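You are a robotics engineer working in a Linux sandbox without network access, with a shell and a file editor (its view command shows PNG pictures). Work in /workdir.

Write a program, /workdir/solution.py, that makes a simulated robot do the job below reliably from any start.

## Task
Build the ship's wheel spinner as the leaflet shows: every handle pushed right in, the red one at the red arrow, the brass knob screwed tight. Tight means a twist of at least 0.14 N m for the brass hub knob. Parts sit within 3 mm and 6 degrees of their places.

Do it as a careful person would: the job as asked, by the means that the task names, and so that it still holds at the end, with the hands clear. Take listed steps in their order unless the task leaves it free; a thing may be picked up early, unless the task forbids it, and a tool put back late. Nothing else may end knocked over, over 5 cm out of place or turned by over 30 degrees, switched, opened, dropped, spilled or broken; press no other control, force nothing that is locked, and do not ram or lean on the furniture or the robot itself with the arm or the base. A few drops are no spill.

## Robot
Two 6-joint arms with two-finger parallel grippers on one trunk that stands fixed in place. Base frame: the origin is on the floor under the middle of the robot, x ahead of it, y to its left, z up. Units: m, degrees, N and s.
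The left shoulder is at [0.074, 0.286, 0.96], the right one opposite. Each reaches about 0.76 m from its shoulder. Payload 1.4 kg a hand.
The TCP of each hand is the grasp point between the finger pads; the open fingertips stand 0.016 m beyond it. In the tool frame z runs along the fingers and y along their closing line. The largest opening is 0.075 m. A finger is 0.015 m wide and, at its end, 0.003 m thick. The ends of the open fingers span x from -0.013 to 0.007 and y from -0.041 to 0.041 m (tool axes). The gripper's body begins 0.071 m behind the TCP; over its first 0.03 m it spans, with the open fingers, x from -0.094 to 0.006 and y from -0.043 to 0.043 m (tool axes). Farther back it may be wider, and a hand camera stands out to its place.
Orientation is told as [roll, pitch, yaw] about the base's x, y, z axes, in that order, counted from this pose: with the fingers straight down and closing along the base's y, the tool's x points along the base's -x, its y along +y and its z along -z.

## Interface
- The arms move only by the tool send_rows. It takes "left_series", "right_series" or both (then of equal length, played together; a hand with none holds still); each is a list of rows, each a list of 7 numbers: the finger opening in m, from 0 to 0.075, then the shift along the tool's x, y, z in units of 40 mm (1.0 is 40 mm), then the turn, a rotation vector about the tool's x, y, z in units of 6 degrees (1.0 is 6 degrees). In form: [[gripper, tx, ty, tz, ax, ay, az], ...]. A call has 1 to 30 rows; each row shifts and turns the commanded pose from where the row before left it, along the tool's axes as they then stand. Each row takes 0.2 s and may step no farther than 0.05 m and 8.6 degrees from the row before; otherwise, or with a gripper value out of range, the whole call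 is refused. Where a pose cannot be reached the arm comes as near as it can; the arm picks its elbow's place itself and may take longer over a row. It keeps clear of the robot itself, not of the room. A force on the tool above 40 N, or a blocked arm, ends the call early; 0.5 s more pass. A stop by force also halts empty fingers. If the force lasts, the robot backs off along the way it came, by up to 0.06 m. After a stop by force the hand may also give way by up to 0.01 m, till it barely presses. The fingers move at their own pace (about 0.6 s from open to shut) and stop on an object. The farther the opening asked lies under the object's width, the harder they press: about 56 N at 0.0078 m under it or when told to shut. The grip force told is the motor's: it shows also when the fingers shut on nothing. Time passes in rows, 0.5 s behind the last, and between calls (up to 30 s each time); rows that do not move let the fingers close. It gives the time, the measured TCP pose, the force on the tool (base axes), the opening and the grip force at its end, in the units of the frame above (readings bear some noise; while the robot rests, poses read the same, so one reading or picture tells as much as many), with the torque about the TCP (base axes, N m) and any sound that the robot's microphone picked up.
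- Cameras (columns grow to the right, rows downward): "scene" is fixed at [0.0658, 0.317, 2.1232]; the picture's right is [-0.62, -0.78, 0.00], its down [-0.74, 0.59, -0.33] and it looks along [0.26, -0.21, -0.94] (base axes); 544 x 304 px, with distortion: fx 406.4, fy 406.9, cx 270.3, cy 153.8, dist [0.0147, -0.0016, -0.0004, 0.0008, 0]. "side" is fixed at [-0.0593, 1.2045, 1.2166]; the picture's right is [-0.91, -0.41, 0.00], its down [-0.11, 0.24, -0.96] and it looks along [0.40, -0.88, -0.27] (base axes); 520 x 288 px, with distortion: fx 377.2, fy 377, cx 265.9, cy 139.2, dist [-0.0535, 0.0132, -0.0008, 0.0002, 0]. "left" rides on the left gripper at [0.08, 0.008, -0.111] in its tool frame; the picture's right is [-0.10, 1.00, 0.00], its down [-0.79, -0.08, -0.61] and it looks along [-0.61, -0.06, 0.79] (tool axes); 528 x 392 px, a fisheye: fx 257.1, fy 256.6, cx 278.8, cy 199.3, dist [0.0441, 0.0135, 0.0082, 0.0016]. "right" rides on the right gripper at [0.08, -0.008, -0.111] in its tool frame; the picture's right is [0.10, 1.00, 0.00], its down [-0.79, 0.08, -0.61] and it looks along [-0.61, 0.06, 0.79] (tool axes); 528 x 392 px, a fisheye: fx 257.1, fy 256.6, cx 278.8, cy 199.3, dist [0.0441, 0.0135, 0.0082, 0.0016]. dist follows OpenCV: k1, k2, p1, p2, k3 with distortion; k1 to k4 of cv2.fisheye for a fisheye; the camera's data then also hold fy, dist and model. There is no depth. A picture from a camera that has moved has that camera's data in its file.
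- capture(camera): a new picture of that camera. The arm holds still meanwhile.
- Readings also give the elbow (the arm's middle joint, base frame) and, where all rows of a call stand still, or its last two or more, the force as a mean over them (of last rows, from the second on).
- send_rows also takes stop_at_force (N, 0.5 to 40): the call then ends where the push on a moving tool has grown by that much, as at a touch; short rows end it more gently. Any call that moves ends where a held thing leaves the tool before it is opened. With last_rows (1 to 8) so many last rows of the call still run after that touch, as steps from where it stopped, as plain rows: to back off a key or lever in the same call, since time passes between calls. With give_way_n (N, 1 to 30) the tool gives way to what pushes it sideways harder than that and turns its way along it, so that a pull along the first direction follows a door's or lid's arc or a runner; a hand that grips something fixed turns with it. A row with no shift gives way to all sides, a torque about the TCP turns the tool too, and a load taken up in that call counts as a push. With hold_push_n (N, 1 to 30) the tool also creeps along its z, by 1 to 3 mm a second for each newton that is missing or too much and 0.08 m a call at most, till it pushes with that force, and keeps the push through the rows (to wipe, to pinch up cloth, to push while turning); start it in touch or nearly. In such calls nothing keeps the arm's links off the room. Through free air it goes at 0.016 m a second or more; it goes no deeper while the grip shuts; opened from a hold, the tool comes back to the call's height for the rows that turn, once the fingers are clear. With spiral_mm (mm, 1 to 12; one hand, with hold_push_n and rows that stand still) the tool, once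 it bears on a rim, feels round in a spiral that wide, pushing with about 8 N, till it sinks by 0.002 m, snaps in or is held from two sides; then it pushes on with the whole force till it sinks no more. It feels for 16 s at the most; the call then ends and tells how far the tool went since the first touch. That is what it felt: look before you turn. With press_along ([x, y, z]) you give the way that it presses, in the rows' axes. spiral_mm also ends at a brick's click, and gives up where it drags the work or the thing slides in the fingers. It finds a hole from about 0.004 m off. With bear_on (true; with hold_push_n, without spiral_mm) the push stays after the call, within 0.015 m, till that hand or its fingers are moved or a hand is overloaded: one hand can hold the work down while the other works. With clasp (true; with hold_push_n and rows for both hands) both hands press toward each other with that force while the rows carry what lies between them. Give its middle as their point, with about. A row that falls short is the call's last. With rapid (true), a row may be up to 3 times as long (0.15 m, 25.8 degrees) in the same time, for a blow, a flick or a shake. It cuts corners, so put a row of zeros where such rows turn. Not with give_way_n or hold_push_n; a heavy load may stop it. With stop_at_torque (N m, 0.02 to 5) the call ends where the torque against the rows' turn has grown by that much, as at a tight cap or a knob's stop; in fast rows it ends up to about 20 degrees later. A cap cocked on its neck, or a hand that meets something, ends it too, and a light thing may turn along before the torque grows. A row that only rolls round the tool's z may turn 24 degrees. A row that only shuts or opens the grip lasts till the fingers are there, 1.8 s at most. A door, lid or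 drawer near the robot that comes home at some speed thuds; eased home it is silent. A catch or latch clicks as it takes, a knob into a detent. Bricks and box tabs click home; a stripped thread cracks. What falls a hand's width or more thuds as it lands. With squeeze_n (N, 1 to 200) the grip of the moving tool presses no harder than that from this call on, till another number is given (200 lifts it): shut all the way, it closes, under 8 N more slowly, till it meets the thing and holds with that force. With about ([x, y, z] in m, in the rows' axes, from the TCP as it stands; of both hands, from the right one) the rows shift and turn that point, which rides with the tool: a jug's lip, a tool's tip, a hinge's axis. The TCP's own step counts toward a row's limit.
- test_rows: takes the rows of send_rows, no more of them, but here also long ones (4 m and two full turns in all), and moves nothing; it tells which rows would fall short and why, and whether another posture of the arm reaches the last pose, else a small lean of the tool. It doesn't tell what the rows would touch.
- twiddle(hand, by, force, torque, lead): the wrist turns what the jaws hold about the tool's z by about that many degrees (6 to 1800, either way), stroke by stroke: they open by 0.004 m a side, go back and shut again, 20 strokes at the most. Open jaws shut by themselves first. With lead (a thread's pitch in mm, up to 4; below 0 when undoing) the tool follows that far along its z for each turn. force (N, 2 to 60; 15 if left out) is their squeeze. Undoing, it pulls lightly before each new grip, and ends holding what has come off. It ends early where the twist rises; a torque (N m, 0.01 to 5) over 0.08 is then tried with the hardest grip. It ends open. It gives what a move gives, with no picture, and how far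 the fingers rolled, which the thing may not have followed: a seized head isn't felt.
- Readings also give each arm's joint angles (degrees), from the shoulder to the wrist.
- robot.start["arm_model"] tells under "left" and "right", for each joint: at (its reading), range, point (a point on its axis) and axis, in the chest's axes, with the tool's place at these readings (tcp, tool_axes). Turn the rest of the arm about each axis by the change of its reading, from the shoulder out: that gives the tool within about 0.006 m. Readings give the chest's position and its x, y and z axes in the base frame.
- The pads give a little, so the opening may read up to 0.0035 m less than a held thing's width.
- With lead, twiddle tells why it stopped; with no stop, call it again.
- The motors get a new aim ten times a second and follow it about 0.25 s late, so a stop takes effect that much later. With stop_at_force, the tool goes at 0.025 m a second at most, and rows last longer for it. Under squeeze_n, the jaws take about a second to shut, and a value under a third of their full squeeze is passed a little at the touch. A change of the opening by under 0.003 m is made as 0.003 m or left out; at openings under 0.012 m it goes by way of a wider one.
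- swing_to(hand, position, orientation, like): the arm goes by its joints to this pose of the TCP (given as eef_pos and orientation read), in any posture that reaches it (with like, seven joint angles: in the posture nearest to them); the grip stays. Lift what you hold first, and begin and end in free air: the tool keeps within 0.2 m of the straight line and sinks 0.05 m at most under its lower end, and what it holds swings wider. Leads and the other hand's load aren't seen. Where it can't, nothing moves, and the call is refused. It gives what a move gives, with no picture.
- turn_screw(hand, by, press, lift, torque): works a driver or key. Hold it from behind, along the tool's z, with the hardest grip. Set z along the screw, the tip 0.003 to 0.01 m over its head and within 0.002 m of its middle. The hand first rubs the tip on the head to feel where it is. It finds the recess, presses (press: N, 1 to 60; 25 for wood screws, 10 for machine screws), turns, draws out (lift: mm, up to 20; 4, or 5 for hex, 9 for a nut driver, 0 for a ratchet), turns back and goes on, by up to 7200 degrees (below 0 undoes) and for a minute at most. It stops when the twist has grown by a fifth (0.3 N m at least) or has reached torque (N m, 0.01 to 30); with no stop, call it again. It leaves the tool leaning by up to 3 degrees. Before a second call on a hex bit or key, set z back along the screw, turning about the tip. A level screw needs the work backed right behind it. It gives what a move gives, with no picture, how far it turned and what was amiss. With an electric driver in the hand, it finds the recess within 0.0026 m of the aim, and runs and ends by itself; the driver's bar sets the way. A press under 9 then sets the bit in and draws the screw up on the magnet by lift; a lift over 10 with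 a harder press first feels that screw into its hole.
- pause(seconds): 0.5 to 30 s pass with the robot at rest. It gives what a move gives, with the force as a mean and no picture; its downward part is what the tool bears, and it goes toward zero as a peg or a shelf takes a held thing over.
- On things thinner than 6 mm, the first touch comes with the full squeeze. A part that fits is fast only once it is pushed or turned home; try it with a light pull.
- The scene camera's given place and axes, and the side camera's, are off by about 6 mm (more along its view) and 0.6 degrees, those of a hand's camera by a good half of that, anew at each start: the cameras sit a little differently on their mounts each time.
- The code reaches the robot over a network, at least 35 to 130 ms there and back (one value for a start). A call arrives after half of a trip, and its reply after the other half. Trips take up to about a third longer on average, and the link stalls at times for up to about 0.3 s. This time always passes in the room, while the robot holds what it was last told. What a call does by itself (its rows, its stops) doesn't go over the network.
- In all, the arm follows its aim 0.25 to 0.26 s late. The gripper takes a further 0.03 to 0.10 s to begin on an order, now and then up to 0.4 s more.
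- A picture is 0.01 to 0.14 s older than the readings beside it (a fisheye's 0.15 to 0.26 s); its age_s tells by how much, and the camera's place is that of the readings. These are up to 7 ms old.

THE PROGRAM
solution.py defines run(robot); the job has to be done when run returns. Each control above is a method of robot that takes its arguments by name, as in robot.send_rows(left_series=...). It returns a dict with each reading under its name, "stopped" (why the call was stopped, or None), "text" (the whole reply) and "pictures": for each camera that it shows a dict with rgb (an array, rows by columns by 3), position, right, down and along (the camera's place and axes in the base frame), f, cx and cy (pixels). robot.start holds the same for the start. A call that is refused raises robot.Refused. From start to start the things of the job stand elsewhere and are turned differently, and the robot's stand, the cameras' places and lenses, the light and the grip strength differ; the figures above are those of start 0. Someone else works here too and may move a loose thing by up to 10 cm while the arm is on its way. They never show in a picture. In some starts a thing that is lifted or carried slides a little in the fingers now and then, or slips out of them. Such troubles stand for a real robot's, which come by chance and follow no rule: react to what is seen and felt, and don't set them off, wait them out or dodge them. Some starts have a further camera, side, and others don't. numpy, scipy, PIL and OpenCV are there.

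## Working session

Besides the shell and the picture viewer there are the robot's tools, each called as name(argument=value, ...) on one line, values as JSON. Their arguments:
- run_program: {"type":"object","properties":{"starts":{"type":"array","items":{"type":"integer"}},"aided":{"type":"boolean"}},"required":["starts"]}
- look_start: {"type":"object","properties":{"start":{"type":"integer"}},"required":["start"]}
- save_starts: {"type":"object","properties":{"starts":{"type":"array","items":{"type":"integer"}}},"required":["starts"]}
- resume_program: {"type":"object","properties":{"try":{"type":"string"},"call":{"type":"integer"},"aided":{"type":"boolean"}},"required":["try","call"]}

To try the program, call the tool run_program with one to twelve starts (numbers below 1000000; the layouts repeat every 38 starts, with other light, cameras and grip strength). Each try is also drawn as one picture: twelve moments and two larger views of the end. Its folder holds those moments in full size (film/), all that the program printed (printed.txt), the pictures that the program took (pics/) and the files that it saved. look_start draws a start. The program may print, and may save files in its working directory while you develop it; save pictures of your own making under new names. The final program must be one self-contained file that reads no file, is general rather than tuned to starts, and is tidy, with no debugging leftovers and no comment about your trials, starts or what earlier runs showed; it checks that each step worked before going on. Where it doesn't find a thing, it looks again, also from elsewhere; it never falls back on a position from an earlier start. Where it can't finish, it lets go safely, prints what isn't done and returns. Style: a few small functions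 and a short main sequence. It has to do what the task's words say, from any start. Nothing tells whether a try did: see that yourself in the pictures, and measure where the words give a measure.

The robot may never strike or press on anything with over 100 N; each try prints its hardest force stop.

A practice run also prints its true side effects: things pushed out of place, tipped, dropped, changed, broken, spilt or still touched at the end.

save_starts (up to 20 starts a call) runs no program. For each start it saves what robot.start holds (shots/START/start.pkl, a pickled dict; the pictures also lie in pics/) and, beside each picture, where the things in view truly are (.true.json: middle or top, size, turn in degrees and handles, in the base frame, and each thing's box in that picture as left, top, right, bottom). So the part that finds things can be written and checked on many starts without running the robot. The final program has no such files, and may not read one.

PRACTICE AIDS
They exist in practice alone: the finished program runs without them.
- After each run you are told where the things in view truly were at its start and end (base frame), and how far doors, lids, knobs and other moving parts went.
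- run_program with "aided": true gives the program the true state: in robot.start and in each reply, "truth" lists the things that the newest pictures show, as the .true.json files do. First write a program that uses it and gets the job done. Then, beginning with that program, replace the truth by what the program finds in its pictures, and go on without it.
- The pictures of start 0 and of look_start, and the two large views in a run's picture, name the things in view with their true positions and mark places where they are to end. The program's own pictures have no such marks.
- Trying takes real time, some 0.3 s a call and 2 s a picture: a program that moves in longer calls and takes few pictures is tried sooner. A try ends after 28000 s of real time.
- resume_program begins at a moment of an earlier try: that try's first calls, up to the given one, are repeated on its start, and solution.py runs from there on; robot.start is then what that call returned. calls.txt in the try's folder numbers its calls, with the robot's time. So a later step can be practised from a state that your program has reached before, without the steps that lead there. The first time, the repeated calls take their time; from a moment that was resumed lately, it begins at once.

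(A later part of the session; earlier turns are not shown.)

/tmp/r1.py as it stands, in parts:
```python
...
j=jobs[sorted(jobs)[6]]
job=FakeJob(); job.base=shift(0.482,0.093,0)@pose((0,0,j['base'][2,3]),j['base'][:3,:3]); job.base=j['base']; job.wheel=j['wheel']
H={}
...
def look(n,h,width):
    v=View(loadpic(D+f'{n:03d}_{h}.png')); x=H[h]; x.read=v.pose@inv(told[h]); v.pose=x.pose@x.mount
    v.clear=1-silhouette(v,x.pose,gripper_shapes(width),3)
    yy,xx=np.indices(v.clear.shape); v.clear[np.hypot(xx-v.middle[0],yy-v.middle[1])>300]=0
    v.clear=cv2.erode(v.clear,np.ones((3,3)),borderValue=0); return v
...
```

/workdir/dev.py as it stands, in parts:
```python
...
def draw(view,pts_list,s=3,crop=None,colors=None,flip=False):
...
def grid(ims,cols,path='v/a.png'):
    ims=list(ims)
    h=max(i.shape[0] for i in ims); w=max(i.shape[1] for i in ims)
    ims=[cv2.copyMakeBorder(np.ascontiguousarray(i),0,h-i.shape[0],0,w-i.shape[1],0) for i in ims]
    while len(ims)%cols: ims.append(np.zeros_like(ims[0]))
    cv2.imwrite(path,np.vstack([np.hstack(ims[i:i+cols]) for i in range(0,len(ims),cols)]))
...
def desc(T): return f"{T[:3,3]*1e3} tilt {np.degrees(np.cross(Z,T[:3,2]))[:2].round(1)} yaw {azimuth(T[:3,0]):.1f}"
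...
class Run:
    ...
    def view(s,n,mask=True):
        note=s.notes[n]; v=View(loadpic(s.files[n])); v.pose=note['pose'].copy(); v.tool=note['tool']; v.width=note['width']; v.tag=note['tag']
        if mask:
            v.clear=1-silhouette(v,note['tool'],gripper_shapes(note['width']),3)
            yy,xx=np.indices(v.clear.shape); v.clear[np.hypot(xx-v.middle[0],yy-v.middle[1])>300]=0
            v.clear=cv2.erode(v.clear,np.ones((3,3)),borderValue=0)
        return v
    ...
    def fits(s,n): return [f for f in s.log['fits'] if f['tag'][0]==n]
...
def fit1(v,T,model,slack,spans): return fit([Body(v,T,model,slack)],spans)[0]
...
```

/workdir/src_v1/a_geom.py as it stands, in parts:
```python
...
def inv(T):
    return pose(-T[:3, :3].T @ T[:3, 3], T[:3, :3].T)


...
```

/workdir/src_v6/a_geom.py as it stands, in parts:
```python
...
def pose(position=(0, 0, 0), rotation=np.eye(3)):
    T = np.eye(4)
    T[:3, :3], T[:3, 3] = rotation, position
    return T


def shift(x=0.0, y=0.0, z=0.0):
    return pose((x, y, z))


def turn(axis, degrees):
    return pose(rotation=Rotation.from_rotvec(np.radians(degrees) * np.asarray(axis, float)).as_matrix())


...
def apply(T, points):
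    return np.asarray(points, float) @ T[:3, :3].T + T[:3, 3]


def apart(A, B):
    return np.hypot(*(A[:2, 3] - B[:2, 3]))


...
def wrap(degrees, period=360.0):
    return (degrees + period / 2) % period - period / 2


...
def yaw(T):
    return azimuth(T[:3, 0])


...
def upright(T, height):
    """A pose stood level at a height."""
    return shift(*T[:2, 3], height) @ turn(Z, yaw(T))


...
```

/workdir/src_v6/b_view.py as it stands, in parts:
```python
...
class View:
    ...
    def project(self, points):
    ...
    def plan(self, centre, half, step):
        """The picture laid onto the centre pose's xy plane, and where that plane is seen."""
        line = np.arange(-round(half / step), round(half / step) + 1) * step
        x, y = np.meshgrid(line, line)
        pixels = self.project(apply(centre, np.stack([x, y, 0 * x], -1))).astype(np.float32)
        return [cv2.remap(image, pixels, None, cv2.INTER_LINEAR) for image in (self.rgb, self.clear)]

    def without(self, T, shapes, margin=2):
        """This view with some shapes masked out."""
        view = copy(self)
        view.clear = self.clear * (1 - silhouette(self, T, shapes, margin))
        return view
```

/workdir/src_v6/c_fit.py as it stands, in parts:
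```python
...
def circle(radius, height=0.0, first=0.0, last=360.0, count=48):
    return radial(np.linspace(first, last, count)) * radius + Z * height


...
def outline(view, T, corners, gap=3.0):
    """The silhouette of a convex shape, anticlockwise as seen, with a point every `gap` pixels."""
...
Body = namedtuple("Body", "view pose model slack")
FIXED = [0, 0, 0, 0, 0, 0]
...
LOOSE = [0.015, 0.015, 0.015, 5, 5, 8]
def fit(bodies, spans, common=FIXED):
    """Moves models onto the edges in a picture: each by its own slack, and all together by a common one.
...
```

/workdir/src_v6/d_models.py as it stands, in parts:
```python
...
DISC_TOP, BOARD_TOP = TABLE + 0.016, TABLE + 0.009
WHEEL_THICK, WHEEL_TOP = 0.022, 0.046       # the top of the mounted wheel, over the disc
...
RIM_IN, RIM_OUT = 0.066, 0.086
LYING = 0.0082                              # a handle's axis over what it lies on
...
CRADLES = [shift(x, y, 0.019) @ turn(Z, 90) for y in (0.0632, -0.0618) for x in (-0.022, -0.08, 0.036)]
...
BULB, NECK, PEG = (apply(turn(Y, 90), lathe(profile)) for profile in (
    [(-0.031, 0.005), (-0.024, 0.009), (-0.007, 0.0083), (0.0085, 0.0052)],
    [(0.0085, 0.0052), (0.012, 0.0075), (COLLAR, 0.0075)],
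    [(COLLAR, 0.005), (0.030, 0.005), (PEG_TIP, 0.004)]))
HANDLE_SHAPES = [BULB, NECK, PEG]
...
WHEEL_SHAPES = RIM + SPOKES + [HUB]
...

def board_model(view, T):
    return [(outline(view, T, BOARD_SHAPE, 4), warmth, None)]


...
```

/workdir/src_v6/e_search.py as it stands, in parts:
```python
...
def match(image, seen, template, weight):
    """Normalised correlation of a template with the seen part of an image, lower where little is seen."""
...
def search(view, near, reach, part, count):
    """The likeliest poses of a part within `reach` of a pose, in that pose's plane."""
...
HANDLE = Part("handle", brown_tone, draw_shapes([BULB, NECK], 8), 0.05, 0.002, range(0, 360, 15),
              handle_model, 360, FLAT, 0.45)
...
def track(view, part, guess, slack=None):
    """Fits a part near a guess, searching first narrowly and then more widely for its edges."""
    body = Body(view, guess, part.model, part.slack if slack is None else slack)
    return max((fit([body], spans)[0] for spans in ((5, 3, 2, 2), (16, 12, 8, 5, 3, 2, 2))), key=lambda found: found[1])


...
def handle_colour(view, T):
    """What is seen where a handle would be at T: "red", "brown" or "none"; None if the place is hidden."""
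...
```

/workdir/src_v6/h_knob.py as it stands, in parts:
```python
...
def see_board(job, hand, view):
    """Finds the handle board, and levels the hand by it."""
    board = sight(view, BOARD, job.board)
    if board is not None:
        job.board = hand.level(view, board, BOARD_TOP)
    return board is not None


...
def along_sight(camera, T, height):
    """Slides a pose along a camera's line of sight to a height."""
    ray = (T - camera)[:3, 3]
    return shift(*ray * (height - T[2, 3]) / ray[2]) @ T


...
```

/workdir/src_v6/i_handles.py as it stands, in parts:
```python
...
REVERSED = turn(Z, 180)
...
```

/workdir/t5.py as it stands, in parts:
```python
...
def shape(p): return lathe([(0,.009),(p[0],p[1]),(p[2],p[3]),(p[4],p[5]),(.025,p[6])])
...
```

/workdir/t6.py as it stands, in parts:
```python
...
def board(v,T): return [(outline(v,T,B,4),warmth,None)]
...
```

```bash
cd /workdir; cat src/b_view.py; ls -d runs/0{38,39,40,41,44}* | tr '\n' ' '; nproc; grep -n "tip\|pushed\|== \|spinner" runs/044_start230/log.txt | sed -n 60,90p | cut -c1-170
```

```text
# ---------------------------------------------------------------- pictures

class View:
    """A picture with its camera, placed in the base frame as the robot reads it."""

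    def __init__(self, picture):
        self.rgb = picture["rgb"].astype(np.float32)
        axes = np.column_stack([picture[k] for k in ("right", "down", "along")])
        self.pose = pose(picture["position"], Rotation.from_matrix(axes).as_matrix())
        self.focal = np.array([picture["f"], picture.get("fy", picture["f"])])
        self.middle = np.array([picture["cx"], picture["cy"]])
        self.dist = np.asarray(picture.get("dist", np.zeros(5)), float)
        self.fisheye = picture.get("model") == "fisheye"
        self.clear = np.ones(self.rgb.shape[:2], np.float32)

    def project(self, points):
        p = apply(inv(self.pose), points)
        if self.fisheye:
            r = np.maximum(np.hypot(p[..., 0], p[..., 1]), 1e-9)
            t = np.minimum(np.arctan2(r, p[..., 2]), 1.5)
            xy = p[..., :2] * (t * np.polyval([*self.dist[3::-1], 1], t * t) / r)[..., None]
        else:
            k1, k2, p1, p2, k3 = self.dist
            x, y = np.moveaxis(p[..., :2] / np.maximum(p[..., 2:], 1e-3), -1, 0)
            r2 = np.minimum(x * x + y * y, 2.0)
            g = 1 + r2 * (k1 + r2 * (k2 + r2 * k3))
            xy = np.stack([x * g + 2 * p1 * x * y + p2 * (r2 + 2 * x * x),
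                           y * g + 2 * p2 * x * y + p1 * (r2 + 2 * y * y)], -1)
        return xy * self.focal + self.middle

    def sample(self, image, pixels):
        return map_coordinates(image, [pixels[..., 1], pixels[..., 0]], order=1, cval=0.0)

    def plan(self, centre, half, step):
        """The picture laid onto the centre pose's xy plane, and where that plane is seen."""
        line = np.arange(-round(half / step), round(half / step) + 1) * step
        x, y = np.meshgrid(line, line)
        pixels = self.project(apply(centre, np.stack([x, y, 0 * x], -1))).astype(np.float32)
        return [cv2.remap(image, pixels, None, cv2.INTER_LINEAR) for image in (self.rgb, self.clear)]

    def without(self, T, shapes, margin=2):
        """This view with some shapes masked out."""
        view = copy(self)
        view.clear = self.clear * (1 - silhouette(self, T, shapes, margin))
        return view
runs/038_start158 runs/038_start192 runs/038_start194 runs/038_start206 runs/038_start208 runs/038_start67 runs/039_start124 runs/039_start158 runs/039_start21 runs/039_start47 runs/039_start69 runs/039_start82 runs/040_start15 runs/040_start158 runs/040_start2 runs/040_start47 runs/040_start82 runs/040_start91 runs/041_start120 runs/041_start15 runs/041_start158 runs/041_start2 runs/041_start72 runs/041_start82 runs/044_start230 2
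283:#366 == fit_handle
289:#373   spinner [ 0.1  0.2 46. ] tilt [ 0.1 -0.2] yaw -30.8 <numb 480 89 797 y-119 t0> <ship 480 89 811 y158 t0>
294:#380   spinner [ 0.2 -0.  46. ] tilt [-0.2 -0.4] yaw -92.7 <numb 479 89 797 y-119 t0> <ship 479 89 811 y96 t2>
302:#394   spinner [ 0.2 -0.  46. ] tilt [-0.2 -0.4] yaw -92.7 <numb 479 89 797 y-119 t0> <ship 479 89 811 y96 t2>
303:#394   tip [-36.4 -15.3  19.1] <depths -36.5/19 16.7/-3 16.4/-3>
306:#397   spinner [ 0.2 -0.  46. ] tilt [-0.2 -0.4] yaw -92.7 <numb 479 89 797 y-119 t0> <ship 479 89 811 y96 t2>
307:#397   tip [-13.1  -3.7   1.1] <depths -12.0/2 16.7/-3 16.4/-3>
310:#400   spinner [ 0.2 -0.  46. ] tilt [-0.2 -0.4] yaw -92.7 <numb 479 89 797 y-119 t0> <ship 479 89 811 y96 t2>
311:#400   tip [-14.6   0.2   2.4] <depths -14.0/3 16.7/-3 16.4/-3>
314:#403   spinner [ 0.2 -0.  46. ] tilt [-0.2 -0.4] yaw -92.7 <numb 479 89 797 y-119 t0> <ship 479 89 811 y96 t2>
315:#403   tip [-3.9  1.4  0.7] <depths -3.4/2 16.7/-3 16.4/-3>
318:#407   spinner [ 0.2 -0.  46. ] tilt [-0.2 -0.4] yaw -92.7 <numb 479 89 797 y-119 t0> <ship 479 89 811 y96 t2>
319:#407   tip [-2.4 -0.5  2. ] <depths -2.4/3 15.8/-3 15.4/-3>
322:#410   spinner [ 0.2 -0.  46. ] tilt [-0.2 -0.4] yaw -92.7 <numb 479 89 797 y-119 t0> <ship 480 89 811 y96 t2>
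323:#410   tip [16.3 -0.6 -0.3] <depths 15.4/2 15.8/-3 15.3/-3>
324:#410 pushed 8 16.3 -0.3
327:#420   spinner [ 0.1  0.  46. ] tilt [ 0.1 -0.1] yaw -92.2 <numb 480 89 797 y-119 t0> <ship 480 89 811 y96 t0>
329:#420 == fit_handle
335:#428   spinner [ 0.1  0.1 46. ] tilt [ 0.1 -0.2] yaw -32.1 <numb 480 89 797 y-119 t0> <ship 480 89 811 y96 t0>
340:#434   spinner [ 0.2  0.  46. ] tilt [ 0.  -0.4] yaw -92.2 <numb 480 89 797 y-119 t0> <ship 480 89 812 y37 t2>
348:#448   spinner [ 0.2  0.  46. ] tilt [ 0.  -0.4] yaw -92.2 <numb 480 89 797 y-119 t0> <ship 480 89 812 y37 t2>
349:#448   tip [-33.8 -18.1  19.2] <depths 15.4/-5 15.0/-4 15.8/-1 -34.3/17>
352:#451   spinner [ 0.2  0.  46. ] tilt [ 0.  -0.4] yaw -92.2 <numb 480 89 797 y-119 t0> <ship 479 89 812 y37 t2>
353:#451   tip [-13.3  -1.7   4.2] <depths 16.3/-5 15.2/-4 15.0/-1 -11.4/2>
356:#456   spinner [ 0.2  0.  46. ] tilt [ 0.  -0.4] yaw -92.2 <numb 480 89 797 y-119 t0> <ship 479 89 812 y37 t2>
357:#456   tip [-4.  -0.1  0.8] <depths 16.3/-5 15.2/-4 15.0/-1 -2.4/-1>
360:#460   spinner [ 0.2  0.  46. ] tilt [ 0.  -0.4] yaw -92.2 <numb 480 89 797 y-119 t0> <ship 479 89 812 y37 t2>
361:#460   tip [-3.4  0.   1.4] <depths 16.3/-5 15.2/-4 15.0/-1 -1.0/0>
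364:#463   spinner [ 0.2  0.  46. ] tilt [ 0.  -0.4] yaw -92.2 <numb 480 89 797 y-119 t0> <ship 480 90 812 y37 t2>
365:#463   tip [15.1 -0.1 -0.9] <depths 15.8/-5 16.2/-4 16.4/-1 16.2/-1>
366:#463 pushed 8 15.1 -0.9
```

```bash
cd /workdir; cat > h11.py <<'E'
# hole detection in the right camera vs the left camera's estimate, for several slacks
exec(open('dev.py').read())
import re
from multiprocessing import Pool
def hole_plan(v,W,half=0.016,step=0.0004):
    face=W@shift(RIM_OUT,0,-WHEEL_THICK/2)@turn(Z,90)@turn(X,90)     # x along the rim, y up
    return v.plan(face,half,step)
def detect(v,W):
    rgb,seen=hole_plan(v,W); step=.0004
    line=np.arange(-21,22)*step; x,y=np.meshgrid(line,line); r=np.hypot(x,y)
    sc=match(np.log(rgb[...,0]+12),(seen>.99)*1.,1.*(r>.0051),1.*(r<.008))
    rows,cols=(np.indices(sc.shape)-len(sc)//2)*step
    sc[(abs(rows)>.006)|(abs(cols)>.01)]=-1
    at=np.unravel_index(np.argmax(sc),sc.shape)
    return cols[at],rows[at],sc[at],rgb,seen
def one(d):
    R=Run(d); L=open(d+'/log.txt').read(); out=[]
    tips={int(m[0]):np.array(m[1].split(),float) for m in re.findall(r'#(\d+)   tip \[([^\]]*)\]',L)}
    left=None
    for n,note in R.notes.items():
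        J=[f for f in R.fits(n) if f['joint']]
        if len(J)<2: continue
        if note['tag'][1]=='left':
            left=(n,J[-2:]); var=None; continue
        if n not in tips or not -19<tips[n][0]<-11 or abs(tips[n][1])>4 or left is None: continue
        if var is None:
            var=[]; v=R.view(left[0]); b,w=left[1]; v.pose=b['pose']
            for play in ([.0002]*3+[.3,.3,8],[.0002]*3+[.6,.6,8],[.0003]*2+[.0002,1,1,8],[.0004]*2+[.0003,2,2,8],[.001]*3+[2,2,8]):
                (B,q1),(W,q2)=fit([Body(v.without(w['guess'],WHEEL_SHAPES),b['guess'],base_model,FIXED),Body(v,w['guess'],wheel_model,play)],(4,3,2,2),LOOSE)
                var.append(inv(B)@W)
            first=True
        else: first=False
        b,w=J[-2:]; v=R.view(n); v.pose=b['pose']; v.clear=cv2.imdecode(w['clear'],0).astype(np.float32)/255
        W0=w['T']; side,rise,sc,rgb,seen=detect(v,W0)
        hole=apply(W0,(RIM_OUT,side,rise-WHEEL_THICK/2)); errs=[]
        ray=hole-v.pose[:3,3]
        for V in var:
            W=b['T']@V; W=W@turn(Z,90*0); k=min(range(6),key=lambda k:abs(wrap(yaw(W)+60*k-yaw(W0)))); W=W@turn(Z,60*k)
            p=apply(inv(W),hole); r=inv(W)[:3,:3]@ray; p=p+r*(RIM_OUT-p[0])/r[0]
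            errs.append((p[1]*1e3,(p[2]+WHEEL_THICK/2)*1e3))
        out.append(dict(run=d[5:],n=n,first=first,side=side,rise=rise,score=sc,errs=errs,rgb=rgb,seen=seen,tip=tips[n]))
    return out
if __name__=='__main__':
    with Pool(2) as p: res=sum(p.map(one,sorted(glob.glob('runs/03[89]_*')+glob.glob('runs/04[014]_*'))),[])
    pickle.dump(res,open('h11.pkl','wb'))
    F=[r for r in res if r['first']]
    print(len(res),len(F),np.percentile([r['score'] for r in res],[0,2,5,10,25,50,90]).round(2))
    E=np.array([r['errs'] for r in F if r['score']>.6]); print(len(E))
    for k in range(E.shape[1]): print(k,'mean',E[:,k].mean(0).round(2),'sd',E[:,k].std(0).round(2),'max',abs(E[:,k]-E[:,k].mean(0)).max(0).round(1))
E
time python3 h11.py
```

```text
306 226 [0.26 0.39 0.44 0.48 0.55 0.62 0.71]
141
0 mean [-0.55  1.83] sd [1.11 0.96] max [2.7 2.2]
1 mean [-0.49  1.49] sd [0.98 0.89] max [3.1 2.2]
2 mean [-0.25  1.08] sd [0.64 0.67] max [1.9 2.2]
3 mean [-0.23  0.86] sd [0.59 0.49] max [1.9 1.6]
4 mean [-0.17  0.7 ] sd [0.52 0.43] max [2.1 1.6]
real	3m23.818s
user	6m25.193s
sys	0m2.659s
```

```bash
cd /workdir; cat > /tmp/s.py <<'E'
exec(open('dev.py').read())
res=pickle.load(open('h11.pkl','rb'))
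res.sort(key=lambda r:r['score'])
ims=[]
for r in res[:36]+res[60::21]:
    im=r['rgb']*(0.4+0.6*(r['seen']>.99))[...,None]; im=np.uint8(np.clip(im*200/np.percentile(r['rgb'][25:60,25:55],95),0,255))[::-1,:,::-1]
    im=cv2.resize(np.ascontiguousarray(im),None,fx=2.3,fy=2.3,interpolation=cv2.INTER_CUBIC)
    c=(int((40.5+r['side']/.0004)*2.3),int((40.5-r['rise']/.0004)*2.3)); cv2.circle(im,c,int(12.7*2.3),(0,255,0),1)
    cv2.putText(im,f"{r['score']:.2f} {r['errs'][4][0]:.1f} {r['errs'][4][1]:.1f}",(2,12),0,.45,(0,255,255),1); ims.append(im)
grid(ims,8)
E=np.array([r['errs'][4] for r in res]); S=np.array([r['score'] for r in res])
for lo,hi in ((0,.4),(.4,.45),(.45,.5),(.5,.55),(.55,.6),(.6,1)):
    m=(S>=lo)&(S<hi); print(lo,m.sum(),E[m].mean(0).round(2),E[m].std(0).round(2))
E
python3 /tmp/s.py
```

```text
0 9 [-0.63  3.89] [2.38 1.11]
0.4 12 [-0.31  2.69] [1.76 2.2 ]
0.45 20 [-0.27  1.43] [0.67 1.66]
0.5 42 [-0.1  1. ] [0.58 0.91]
0.55 41 [-0.1   0.74] [0.43 0.48]
0.6 182 [-0.13  0.67] [0.5  0.42]
```

View /workdir/v/a.png

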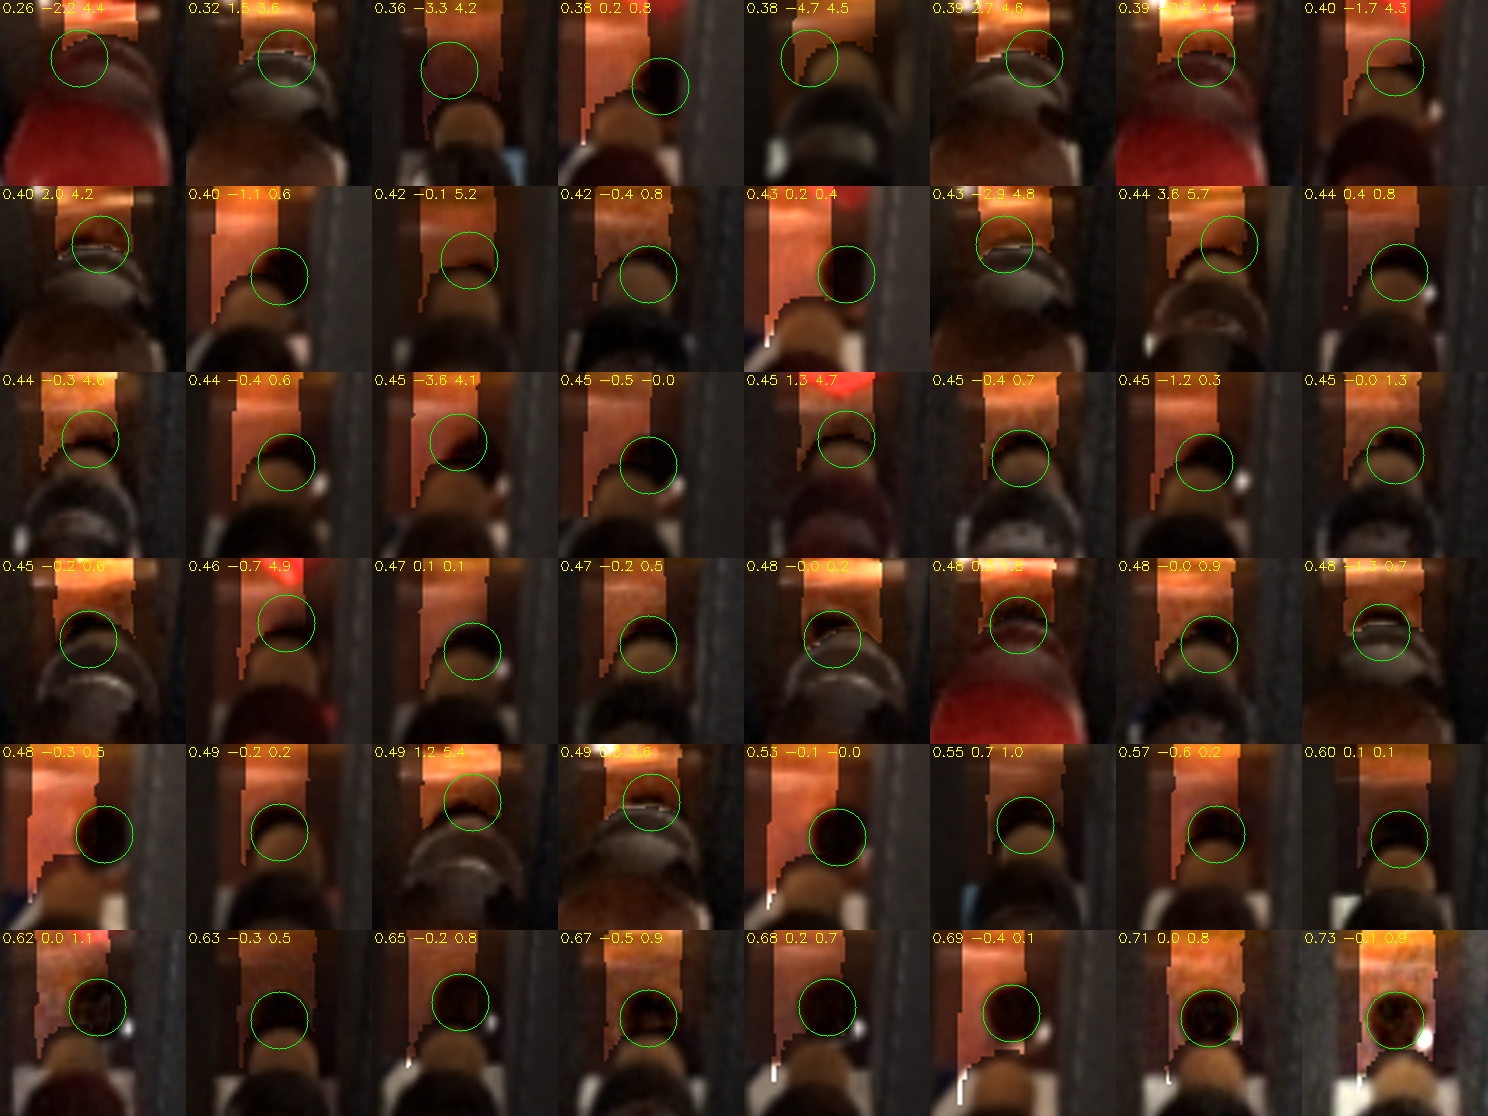

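```bash
cd /workdir; cat > /tmp/s.py <<'E'
import pickle,re,glob,numpy as np
res=pickle.load(open('h11.pkl','rb')); rows=[]
for d in sorted({r['run'] for r in res}):
    L=open(f'runs/{d}/log.txt').read().split('\n'); R=[r for r in res if r['run']==d]; prev=None; tips=[]
    for l in L:
        m=re.match(r'#(\d+)   tip \[([^\]]*)\]',l)
        if m: tips.append((int(m[1]),np.array(m[2].split(),float)))
        m=re.match(r'#(\d+) pushed 8 (\S+) (\S+)',l)
        if m:
            n=int(m[1]); c=[r for r in R if n-25<r['n']<n]
            if not c: continue
            e=np.array(c[-1]['errs']); sh=e[0]-e[4]; t=tips[-2][1]; a=tips[-1][1]
            rows.append((t[1]+sh[0],t[2]-sh[1],float(m[2]),a[1]+sh[0],a[2]-sh[1],a[1],a[2]))
A=np.array(rows); ok=A[:,2]>=2.5; print(len(A),ok.mean(),(A[:,2]>12.5).mean())
print('in: side,rise new',A[A[:,2]>12][:,3:5].mean(0).round(2),A[A[:,2]>12][:,3:5].std(0).round(2),'old',A[A[:,2]>12][:,5:7].mean(0).round(2),A[A[:,2]>12][:,5:7].std(0).round(2))
for name,col,edges in (('side',0,[-9,-2,-1.2,-.6,0,.6,1.2,2,9]),('rise',1,[-9,-1,-.3,.4,1,1.6,2.2,3,9])):
    for lo,hi in zip(edges,edges[1:]):
        m=(A[:,col]>=lo)&(A[:,col]<hi); print(name,lo,hi,m.sum(),ok[m].mean().round(2) if m.any() else '',(A[m,2]>12.5).mean().round(2) if m.any() else '')
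print(A[~ok][:,:5].round(1))
E
python3 /tmp/s.py
```

```text
207 0.6231884057971014 0.5748792270531401
in: side,rise new [-0.37 -1.48] [0.6 1.2] old [-0.36 -0.77] [0.8  1.34]
side -9 -2 24 0.08 0.08
side -2 -1.2 22 0.27 0.27
side -1.2 -0.6 31 0.68 0.65
side -0.6 0 51 0.9 0.84
side 0 0.6 43 0.98 0.86
side 0.6 1.2 17 0.59 0.59
side 1.2 2 11 0.09 0.0
side 2 9 8 0.12 0.12
rise -9 -1 8 0.12 0.12
rise -1 -0.3 18 0.39 0.33
rise -0.3 0.4 45 0.47 0.42
rise 0.4 1 32 0.59 0.59
rise 1 1.6 33 0.76 0.7
rise 1.6 2.2 35 0.8 0.77
rise 2.2 3 28 0.86 0.75
rise 3 9 8 0.5 0.38
[[  2.1   0.3  -0.9   1.6  -5.4]
 [  1.9   3.4  -1.    1.5  -1.9]
 [  2.3   1.3  -0.7   1.5  -5. ]
 [  1.6   0.    0.9   1.7  -2.5]
 [ -0.1   0.9   0.1  -1.2  -1.7]
 [ -2.9  -0.2  -1.3  -3.2  -3.5]
 [ -2.7   0.2   0.8  -0.4  -2.9]
 [  2.    3.4  -1.4   2.1  -3.9]
 [  2.9   2.1  -1.    2.5  -4. ]
 [ -2.3   0.5  -1.   -1.9  -5.2]
 [ -1.2  -0.2   1.2   0.1  -3.1]
 [  1.3   4.1  -0.8   0.8  -2.6]
 [  1.4   2.5  -0.9   1.2  -3.8]
 [  1.3  -0.   -0.6   1.1  -5.1]
 [  1.1   0.8  -0.3   0.7  -4.2]
 [  1.8   2.6  -0.5   0.9  -4.2]
 [  2.7   0.8  -0.9   2.7  -1.6]
 [  1.7  -0.2  -0.5   1.8  -3.5]
 [  0.5  -0.4  -0.5   0.8  -9.1]
 [ -0.9  -0.    1.1  -0.4  -2.9]
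 [ -1.7  -1.1  -0.7  -2.2 -12.3]
 [ -1.7  -1.2   0.3  -2.4  -8. ]
 [ -1.8  -1.1  -0.   -0.4  -3.7]
 [ -0.8   0.2   0.9   0.7  -3.5]
 [ -2.8  -1.1  -0.7  -3.   -7.2]
 [ -3.2   0.   -1.   -3.4  -6.5]
 [ -3.6   0.4  -1.2  -4.3  -6.1]
 [ -2.6  -1.   -1.   -3.4  -2.7]
 [ -3.   -0.2  -0.6  -1.7  -5.5]
 [ -3.2   0.8  -1.1  -3.4  -3.2]
 [ -0.7   0.3   0.2  -0.7  -2.3]
 [ -0.9   2.1   1.2  -0.6  -2.6]
 [ -0.7   0.5  -0.3  -0.3  -2.5]
 [ -1.6  -1.4  -0.7  -1.6  -7.4]
 [ -1.9  -0.6   0.3  -0.8  -3.9]
 [  0.8   2.5  -0.1   0.4  -4.3]
 [ -1.3  -0.3   1.2   0.3  -2.1]
 [ -1.2  -0.8  -3.4  -0.9  -7.4]
 [ -0.4  -0.1  -2.1  -0.2  -2.3]
 [ -0.4   0.7   1.5   0.3  -2.1]
 [ -2.   -0.3  -0.1  -1.6  -6.3]
 [ -1.9  -0.7   0.9  -0.7  -4.1]
 [ -1.7  -0.3   0.5  -0.8  -3.1]
 [ -1.7   0.1   0.9  -0.5  -3.5]
 [  1.8   2.   -1.4   1.6  -4.6]
 [  1.4   1.8  -1.4   0.7  -4.4]
 [  0.7   1.5   1.4   0.6  -1.7]
 [ -0.6   0.8   0.6  -0.6  -2.6]
 [ -0.5   2.4   0.5  -0.1  -0.8]
 [  1.   -0.4   0.9   1.3  -2.2]
 [ -2.7  -1.    0.8  -1.2  -2.8]
 [ -1.1   0.6   1.8   0.4  -2.1]
 [ -0.1  -0.    0.9   0.9  -1.7]
 [  0.6   1.5  -0.9   0.2  -4.2]
 [ -2.9   1.2  -0.7  -2.5  -4.7]
 [  1.5   1.7  -1.3   1.4  -2.6]
 [ -0.6   1.2   1.3  -0.   -1.7]
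 [ -1.3   0.5   0.8  -1.4  -3.7]
 [ -1.3   0.2   1.4  -0.   -2.8]
 [ -2.7   1.2  -0.4  -3.   -3.5]
 [ -1.7   0.7  -1.1  -1.3  -6.5]
 [ -0.6  -0.4   0.6  -0.3  -3.6]
 [ -2.6   2.1  -0.3  -2.5  -2.4]
 [  0.7   1.9   0.2   1.   -3.8]
 [ -3.2  -1.4  -1.1  -1.1  -6.3]
 [ -2.2  -0.6  -1.2  -1.8  -6.7]
 [ -1.6  -0.3   0.4  -0.4  -4.1]
 [ -2.2   0.5   0.1  -2.7  -5.7]
 [ -3.2   1.5  -0.1  -2.2  -4.2]
 [ -2.5   0.1  -0.7  -1.3  -5.9]
 [ -1.7  -0.8   0.3  -0.6  -2.9]
 [ -2.2   0.9  -1.3  -2.9  -5.5]
 [  1.    3.7   1.4   0.2  -0.3]
 [ -1.4  -0.6  -0.9  -2.4  -4.7]
 [ -4.6   1.3  -1.   -3.9  -1.8]
 [  2.   -0.4  -0.2   1.4  -6.1]
 [  2.   -0.3  -0.6   2.2  -5.5]
 [ -3.2  -0.3  -1.5  -2.2  -3.2]]
```

```bash
cd /workdir; cat >> /tmp/s.py <<'E'
print('----')
E
python3 - <<'E'
s=open('/tmp/s.py').read()
s=s.replace("a[1],a[2]))","a[1],a[2],int(d.split('start')[1])+int(d[:3])/1000))").replace("print(A[~ok][:,:5].round(1))","").replace("    for lo,hi in zip(edges,edges[1:]):","    for lo,hi in []:")
exec(s)
I=A[A[:,2]>12]
for k in sorted(set(I[:,7])):
    m=I[:,7]==k; F=A[(A[:,7]==k)&~ok]
    e=[r['errs'][4][0] for r in res if r['score']>.55 and r['run']==f'{round(k%1*1000):03d}_start{int(k)}']
    print(k,'in',I[m,3].round(1),'det',np.round(np.mean(e),1) if e else '','fail aims',F[:,0].round(1))
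m=abs(A[:,0]+.1)<.7
for lo,hi in ((-9,0),(0,.7),(.7,1.4),(1.4,2.1),(2.1,2.8),(2.8,9)):
    q=m&(A[:,1]>=lo)&(A[:,1]<hi); print(lo,hi,q.sum(),ok[q].mean().round(2),(A[q,2]>12.5).mean().round(2))
E
```

```text
207 0.6231884057971014 0.5748792270531401
in: side,rise new [-0.37 -1.48] [0.6 1.2] old [-0.36 -0.77] [0.8  1.34]
----
2.04 in [ 0.  -0.4  0.2] det 0.0 fail aims [0.7]
2.041 in [ 0.1 -0.9 -2.   0.1 -1.1] det 0.0 fail aims [1.]
15.04 in [-0.3 -0.7 -0.6 -0.6] det -0.7 fail aims [-0.4]
15.041 in [-1.7 -0.3 -1.5 -0.9  0.6] det -0.7 fail aims [-0.6 -1.3 -1.3 -2.7 -1.7 -0.6 -2.6  0.7]
21.039 in [-0.2 -0.4 -1.6 -0.6] det 0.3 fail aims []
47.039 in [ 0.1  0.  -0.4  0.2  0.2 -0.1] det -0.1 fail aims [-0.7 -0.9 -0.7]
47.04 in [-0.4 -0.7 -0.3  0.4] det -0.3 fail aims [-0.6 -0.5]
67.038 in [-0.3 -0.7 -0.4  0.1  0.5] det -0.2 fail aims []
69.039 in [-0.2  0.2  0.2  0.2 -0.   0.1] det -0.3 fail aims []
72.041 in [-0.4 -0.4 -0.1  0.4] det -0.5 fail aims []
82.039 in [ 0.7  0.2 -1.1 -1.4] det 0.1 fail aims [-1.6 -1.9  0.8 -1.3 -1.2 -0.4]
82.04 in [-0.4 -0.6  0.2] det -0.2 fail aims [ 1.  -2.7]
82.041 in [-0.5  1.  -1.2 -0.6 -0.7] det -0.1 fail aims [-1.4 -4.6  2.   2.  -3.2]
91.04 in [-1.2 -0.2 -1.5 -0.1] det -0.0 fail aims [-1.1]
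120.041 in [-0.  -0.3 -0.1 -0.8 -0.1 -1.6] det 0.3 fail aims [-0.1  0.6 -2.9  1.5]
124.039 in [-0.7 -0.3 -0.5 -0.4 -0.   0.2] det  fail aims [-1.7 -1.7]
158.038 in [-1.6 -1.7 -0.6 -1.6] det -0.2 fail aims [ 2.1  1.9  2.3  1.6 -0.1 -2.9 -2.7  2.   2.9 -2.3 -1.2  1.3  1.4  1.3
  1.1  1.8  2.7  1.7]
158.039 in [-0.5 -0.6 -0.5 -1.3  0.2] det -0.1 fail aims [-1.8 -0.8 -2.8 -3.2 -3.6 -2.6 -3.  -3.2]
158.04 in [ 0.4 -0.5 -0.4] det -0.2 fail aims [-2.  -1.9 -1.7 -1.7  1.8  1.4]
158.041 in [-1.4 -0.5 -0.5 -1.5 -1.1 -1. ] det 0.0 fail aims [-3.2 -2.2 -1.6 -2.2 -3.2 -2.5 -1.7 -2.2]
192.038 in [ 0.1 -0.7 -0.5 -0.8 -1.1  0.1] det 0.1 fail aims [0.5]
194.038 in [-0.7 -0.1 -0.2 -0.4 -0.1  0.2] det -0.0 fail aims []
206.038 in [ 0.5 -0.2  0.   0.1  0.2  0.6] det -0.3 fail aims []
208.038 in [ 0.2  0.5 -0.4  0.4 -0.1] det 0.2 fail aims [-0.9]
230.044 in [-0.2 -0.9 -0.7 -0.1 -0.   0.3] det 0.1 fail aims []
-9 0 13 0.69 0.54
0 0.7 19 0.89 0.84
0.7 1.4 24 0.83 0.75
1.4 2.1 23 1.0 0.96
2.1 2.8 23 0.96 0.87
2.8 9 6 1.0 0.83
```

```bash
cd /workdir; cat > /tmp/s.py <<'E'
import cv2,numpy as np
D='runs/043_start230/pics/'
ims=[]
for n in (599,603,700,716,719,938,960,1181,1191,1199,1218,1222,1225,1228,1232,1236):
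    i=cv2.imread(D+f'{n}_right.png')[0:290,110:485].copy(); cv2.putText(i,str(n),(3,14),0,.5,(0,255,0),1); ims.append(i)
cv2.imwrite('v/a.png',np.vstack([np.hstack(ims[k:k+4]) for k in range(0,16,4)]))
E
python3 /tmp/s.py
```

```text
(no output)
```

View /workdir/v/a.png

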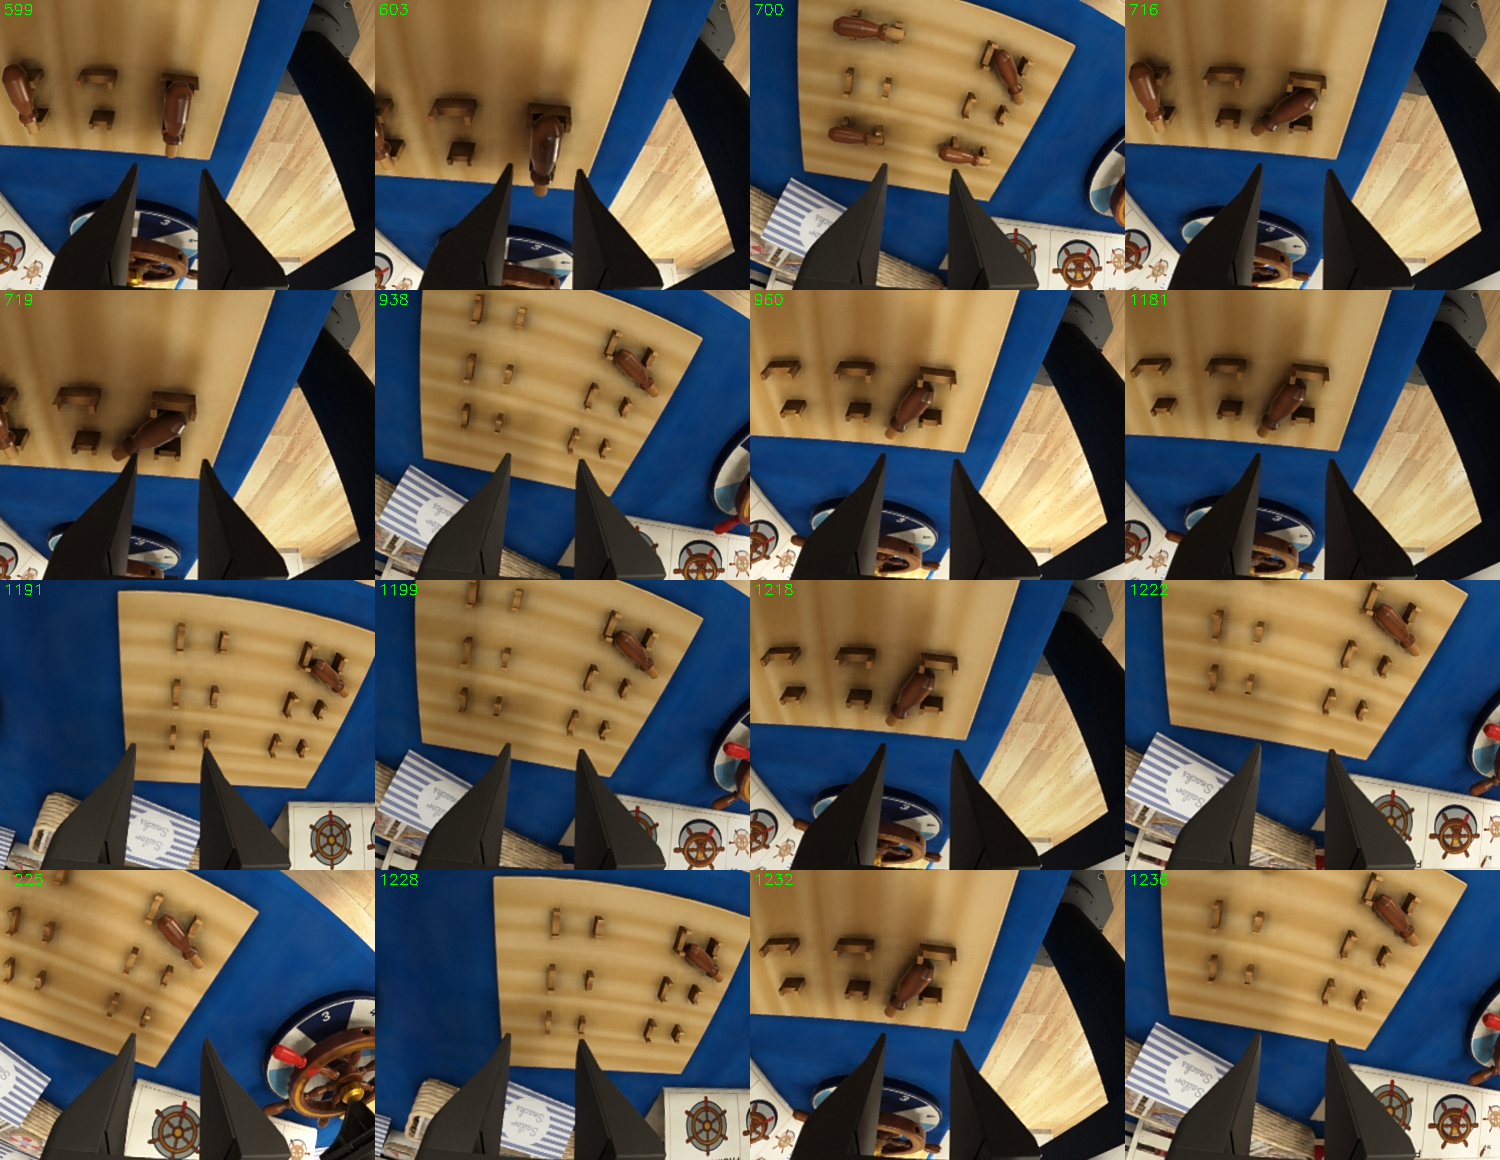

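```bash
cd /workdir; grep -h FAILED runs/*/log.txt | sed 's/^#[0-9]* //' | sort | uniq -c | sort -rn | head -30; cat runs/*/printed.txt | grep "Trying\|Giving" | sort | uniq -c | sort -rn; grep -l "FAILED fit_handle a part slipped" runs/*/log.txt; ls exp | tr '\n' ' '
```

```text
     27 FAILED fit_handle a handle is not right in
     25 FAILED fit_knob the base is not to be seen under the knob
     20 FAILED fit_handle a part slipped out of the fingers
     18 FAILED fit_handle the right hand does not reach its aim
     17 FAILED fit_handle the hand does not get over the thing
     13 FAILED fit_handle the right hand missed its grip
     11 FAILED fit_knob a part slipped out of the fingers
      9 FAILED fit_knob the knob is not to be seen
      8 FAILED mount_wheel a part slipped out of the fingers
      8 FAILED fit_handle no handle is to be seen
      7 FAILED fit_knob the hand does not get over the thing
      6 FAILED mount_wheel the left hand was stopped on its way
      5 FAILED fit_knob the wheel is not to be seen on its base
      5 FAILED fit_knob the left hand was stopped on its way
      5 FAILED fit_knob the knob does not go onto the stud
      5 FAILED find_arrow the red arrow is not to be seen
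      4 FAILED fit_knob the right hand was stopped on its way
      4 FAILED fit_handle no red handle is to be had
      4 FAILED fit_handle a handle is not in its hole
      3 FAILED mount_wheel the wheel has slid in the fingers
      3 FAILED mount_wheel the base is not to be seen under the wheel
      3 FAILED fit_knob the left hand does not reach its aim
      3 FAILED fit_handle the right hand was stopped on its way
      2 FAILED fit_handle the wheel is not to be seen on its base
      1 FAILED mount_wheel the wheel is not to be seen in the hand
      1 FAILED mount_wheel the left hand does not reach its aim
      1 FAILED fit_knob the left hand missed its grip
      1 FAILED fit_knob the knob is not to be seen in the hand
      1 FAILED fit_knob the knob is not on its stud
      1 FAILED fit_knob something slipped out of the right hand
     34 Trying again, because a handle is not right in.
      4 Trying again, because a part slipped out of the fingers.
      4 Trying again, because a handle has left its cradle.
      3 Trying again, because the right hand missed its grip.
      3 Trying again, because the knob is not to be seen.
      2 Trying again, because the wheel has slid in the fingers.
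      2 Trying again, because the right hand does not reach its aim.
      1 Trying again, because the right hand was stopped on its way.
      1 Trying again, because the left hand does not reach its aim.
      1 Trying again, because the hand does not get over the thing.
      1 Trying again, because the base is not to be seen under the handle.
      1 Trying again, because a handle does not go into its hole.
      1 Giving up, because the right hand does not reach its aim. Not done: fit knob, find arrow, fit handle, fit handle, fit handle, fit handle, fit handle, fit handle
      1 Giving up, because the hand does not get over the thing. Not done: fit handle
runs/033_start0/log.txt
runs/033_start1/log.txt
runs/033_start10/log.txt
runs/033_start11/log.txt
runs/033_start12/log.txt
runs/033_start2/log.txt
runs/033_start3/log.txt
runs/033_start4/log.txt
runs/033_start6/log.txt
runs/033_start9/log.txt
runs/034_start2/log.txt
runs/034_start21/log.txt
runs/034_start23/log.txt
faults.py handle.py insert.py knob.py moved.py peck.py screw.py screw2.py spiral.py steps.py stud.py survey.py tight.py under.py wheel.py 
```

```bash
cd /workdir; cat > h12.py <<'E'
# geometric in-cradle check on logged pictures
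exec(open('dev.py').read())
import re
from multiprocessing import Pool
IN_CRADLE=[0.002,0.001,0,0,0,2]
def measure(v,board):
    out=[]
    for k,c in enumerate(CRADLES):
        col=handle_colour(v,board@c)
        if col in ('red','brown'):
            T,q=fit1(v,board@c,handle_model,IN_CRADLE,(4,3,2,2)); d=inv(board@c)@T
            out.append((k,col,q,d[0,3]*1e3,d[1,3]*1e3,yaw(d),np.linalg.norm(v.pose[:3,3]-T[:3,3])))
    return out
def one(d):
    R=Run(d); out=[]
    for n,note in R.notes.items():
        F=[f for f in R.fits(n) if f['model']=='board_model']
        if note['tag'][1]!='right' or not F or not .03<note['width']<.045: continue
        f=max(F,key=lambda f:f['q'])
        if f['q']<.6: continue
        v=R.view(n); v.pose=f['pose']
        out+=[(d[5:],n,*m) for m in measure(v,f['T'])]
    return out
if __name__=='__main__':
    with Pool(2) as p: res=sum(p.map(one,sorted(glob.glob('runs/03[89]_*')+glob.glob('runs/04[014]_*'))),[])
    pickle.dump(res,open('h12.pkl','wb'))
    A=np.array([r[4:] for r in res]); print(len(A))
    for lo,hi in ((0,.17),(.17,.2),(.2,.24),(.24,.28),(.28,1)):
        m=(A[:,4]>=lo)&(A[:,4]<hi)
        if m.any(): print(lo,m.sum(),'share',np.percentile(A[m,0],[0,1,5,25,50]).round(2),'x',np.percentile(A[m,1],[1,50,99]).round(1),'y',np.percentile(A[m,2],[1,50,99]).round(1),'yaw',np.percentile(A[m,3],[1,50,99]).round(1))
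    s=open('/tmp/r1.py').read(); exec(s[:s.index('ims=[]')]); job.board=j['board']
    for n in (586,599,603,700,716,719,733,749,938,941,944,960,964,981,984,1181,1185,1188,1191,1199,1218,1222,1225,1228):
        v=look(n,'right',.038); ok=see_board(job,H['right'],v)
        print(n,ok,[tuple(x if isinstance(x,str) else round(float(x),2) for x in m) for m in measure(v,job.board) if m[0]==1])
E
time python3 h12.py
```

```text
1252
0 158 share [0.2  0.22 0.25 0.35 0.43] x [-0.5  0.4  1.4] y [-1.1 -0.1  0.6] yaw [-1.6  0.5  2. ]
0.17 326 share [0.17 0.24 0.36 0.46 0.53] x [-0.4  0.4  1.2] y [-1.2 -0.   0.8] yaw [-1.2  0.2  1.7]
0.2 174 share [0.44 0.44 0.47 0.55 0.71] x [-1.4  0.3  1.2] y [-1.4 -0.5  0.6] yaw [-1.1  0.   1. ]
0.24 338 share [0.   0.   0.   0.64 0.75] x [-1.   0.5  1.9] y [-1.  -0.3  0.4] yaw [-0.9  0.1  0.9]
0.28 256 share [0.   0.21 0.45 0.73 0.78] x [-0.2  0.6  1.8] y [-1.  -0.3  0.3] yaw [-1.   0.1  0.8]
[0, 7, 56, 264, 267, 316, 366, 420, 473, 521]
586 True [(1.0, 'brown', 0.35, -0.4, -0.35, 0.68, 0.25)]
599 True [(1.0, 'brown', 0.17, 0.81, -0.01, -0.06, 0.19)]
603 True [(1.0, 'brown', 0.28, 0.24, -0.77, -1.92, 0.16)]
700 True [(1.0, 'brown', 0.13, 0.22, -0.16, 0.4, 0.26)]
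716 True [(1.0, 'brown', 0.26, 0.19, 0.59, -0.35, 0.19)]
719 True [(1.0, 'brown', 0.1, -1.11, 0.29, 0.39, 0.16)]
733 True [(1.0, 'brown', 0.0, 0.0, 0.0, 0.0, 0.25)]
749 True [(1.0, 'brown', 0.18, 0.12, 0.59, -0.48, 0.19)]
938 True []
941 True []
944 True [(1.0, 'brown', 0.22, 1.92, 0.49, -0.17, 0.29)]
960 True []
964 True []
981 True []
984 True []
1181 True []
1185 True []
1188 True []
1191 True [(1.0, 'brown', 0.21, 1.36, -0.13, 0.62, 0.28)]
1199 True []
1218 True []
1222 True []
1225 True []
1228 True [(1.0, 'brown', 0.19, 1.61, -0.26, 0.25, 0.28)]
real	1m4.430s
user	1m49.072s
sys	0m4.739s
```

```bash
cd /workdir; cat > /tmp/s.py <<'E'
exec(open('dev.py').read())
res=pickle.load(open('h12.pkl','rb'))
bad=[r for r in res if r[8]>.2 and r[4]<.45]
from collections import Counter
print(len(bad),Counter(r[2] for r in bad),Counter(round(r[4],1) for r in bad))
ims=[]; RR={}
for r in bad[::4][:10]:
    R=RR.setdefault(r[0],Run(r[0])); n=r[1]; f=max([f for f in R.fits(n) if f['model']=='board_model'],key=lambda f:f['q']); v=R.view(n); v.pose=f['pose']
    T=f['T']@CRADLES[r[2]]; c=v.project(T[:3,3]); v.rgb=v.rgb*(.5+.5*v.clear[...,None])
    ims.append(np.ascontiguousarray(draw(v,[v.project(apply(T,outline(v,T,BULB,2)))],3,(c[0]-50,c[1]-40,c[0]+50,c[1]+40)))); cv2.putText(ims[-1],f'{r[3]} {r[4]:.2f}',(3,14),0,.5,(0,255,255),1)
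s=open('/tmp/r1.py').read(); exec(s[:s.index('ims=[]')]); job.board=j['board']
for n in (586,700,733,938,941,944,1199,1222,1225,1218):
    v=look(n,'right',.038); ok=see_board(job,H['right'],v); found=[]
    for T in search(v,upright(job.board,BOARD_TOP+LYING),.17,HANDLE,5):
        T=along_sight(v.pose,T,BOARD_TOP+LYING)
        T,q=max([track(v,HANDLE,g) for g in (T,T@shift(-.012)@REVERSED)],key=lambda f:f[1]); found.append((q,T))
    q,T=min(found,key=lambda f:apart(f[1],job.board@CRADLES[1])); print(n,round(q,2),desc(inv(job.board)@T),handle_colour(v,T))
    c=v.project(T[:3,3]); ims.append(np.ascontiguousarray(draw(v,[v.project(apply(T,outline(v,T,S,2))) for S in HANDLE_SHAPES],3,(c[0]-50,c[1]-40,c[0]+50,c[1]+40))))
grid(ims,5)
E
python3 /tmp/s.py
```

```text
75 Counter({1: 32, 2: 31, 0: 10, 5: 1, 4: 1}) Counter({0.0: 26, np.float64(0.2): 19, np.float64(0.4): 16, np.float64(0.3): 8, np.float64(0.1): 6})
[0, 7, 56, 264, 267, 316, 366, 420, 473, 521]
586 0.65 [-76.3785  77.6117   8.2   ] tilt [0. 0.] yaw 87.8 brown
700 0.76 [-64.4659  78.4675   8.2   ] tilt [0. 0.] yaw 46.1 brown
733 0.54 [-78.2828  58.0865   8.2   ] tilt [0. 0.] yaw -125.4 brown
938 0.48 [-72.4541  59.5825   8.2   ] tilt [0. 0.] yaw -113.4 brown
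941 0.49 [-72.0403  59.6708   8.2   ] tilt [0. 0.] yaw -112.2 brown
944 0.47 [-72.268   60.8273   8.2   ] tilt [0. 0.] yaw -111.8 brown
1199 0.5 [-72.3626  59.2978   8.2   ] tilt [0. 0.] yaw -112.7 brown
1222 0.47 [-72.3642  59.8464   8.2   ] tilt [0. 0.] yaw -112.7 brown
1225 0.51 [-72.4042  59.1442   8.2   ] tilt [0. 0.] yaw -114.0 brown
1218 0.32 [-72.2888  60.3333   8.2   ] tilt [0. 0.] yaw -111.9 brown
```

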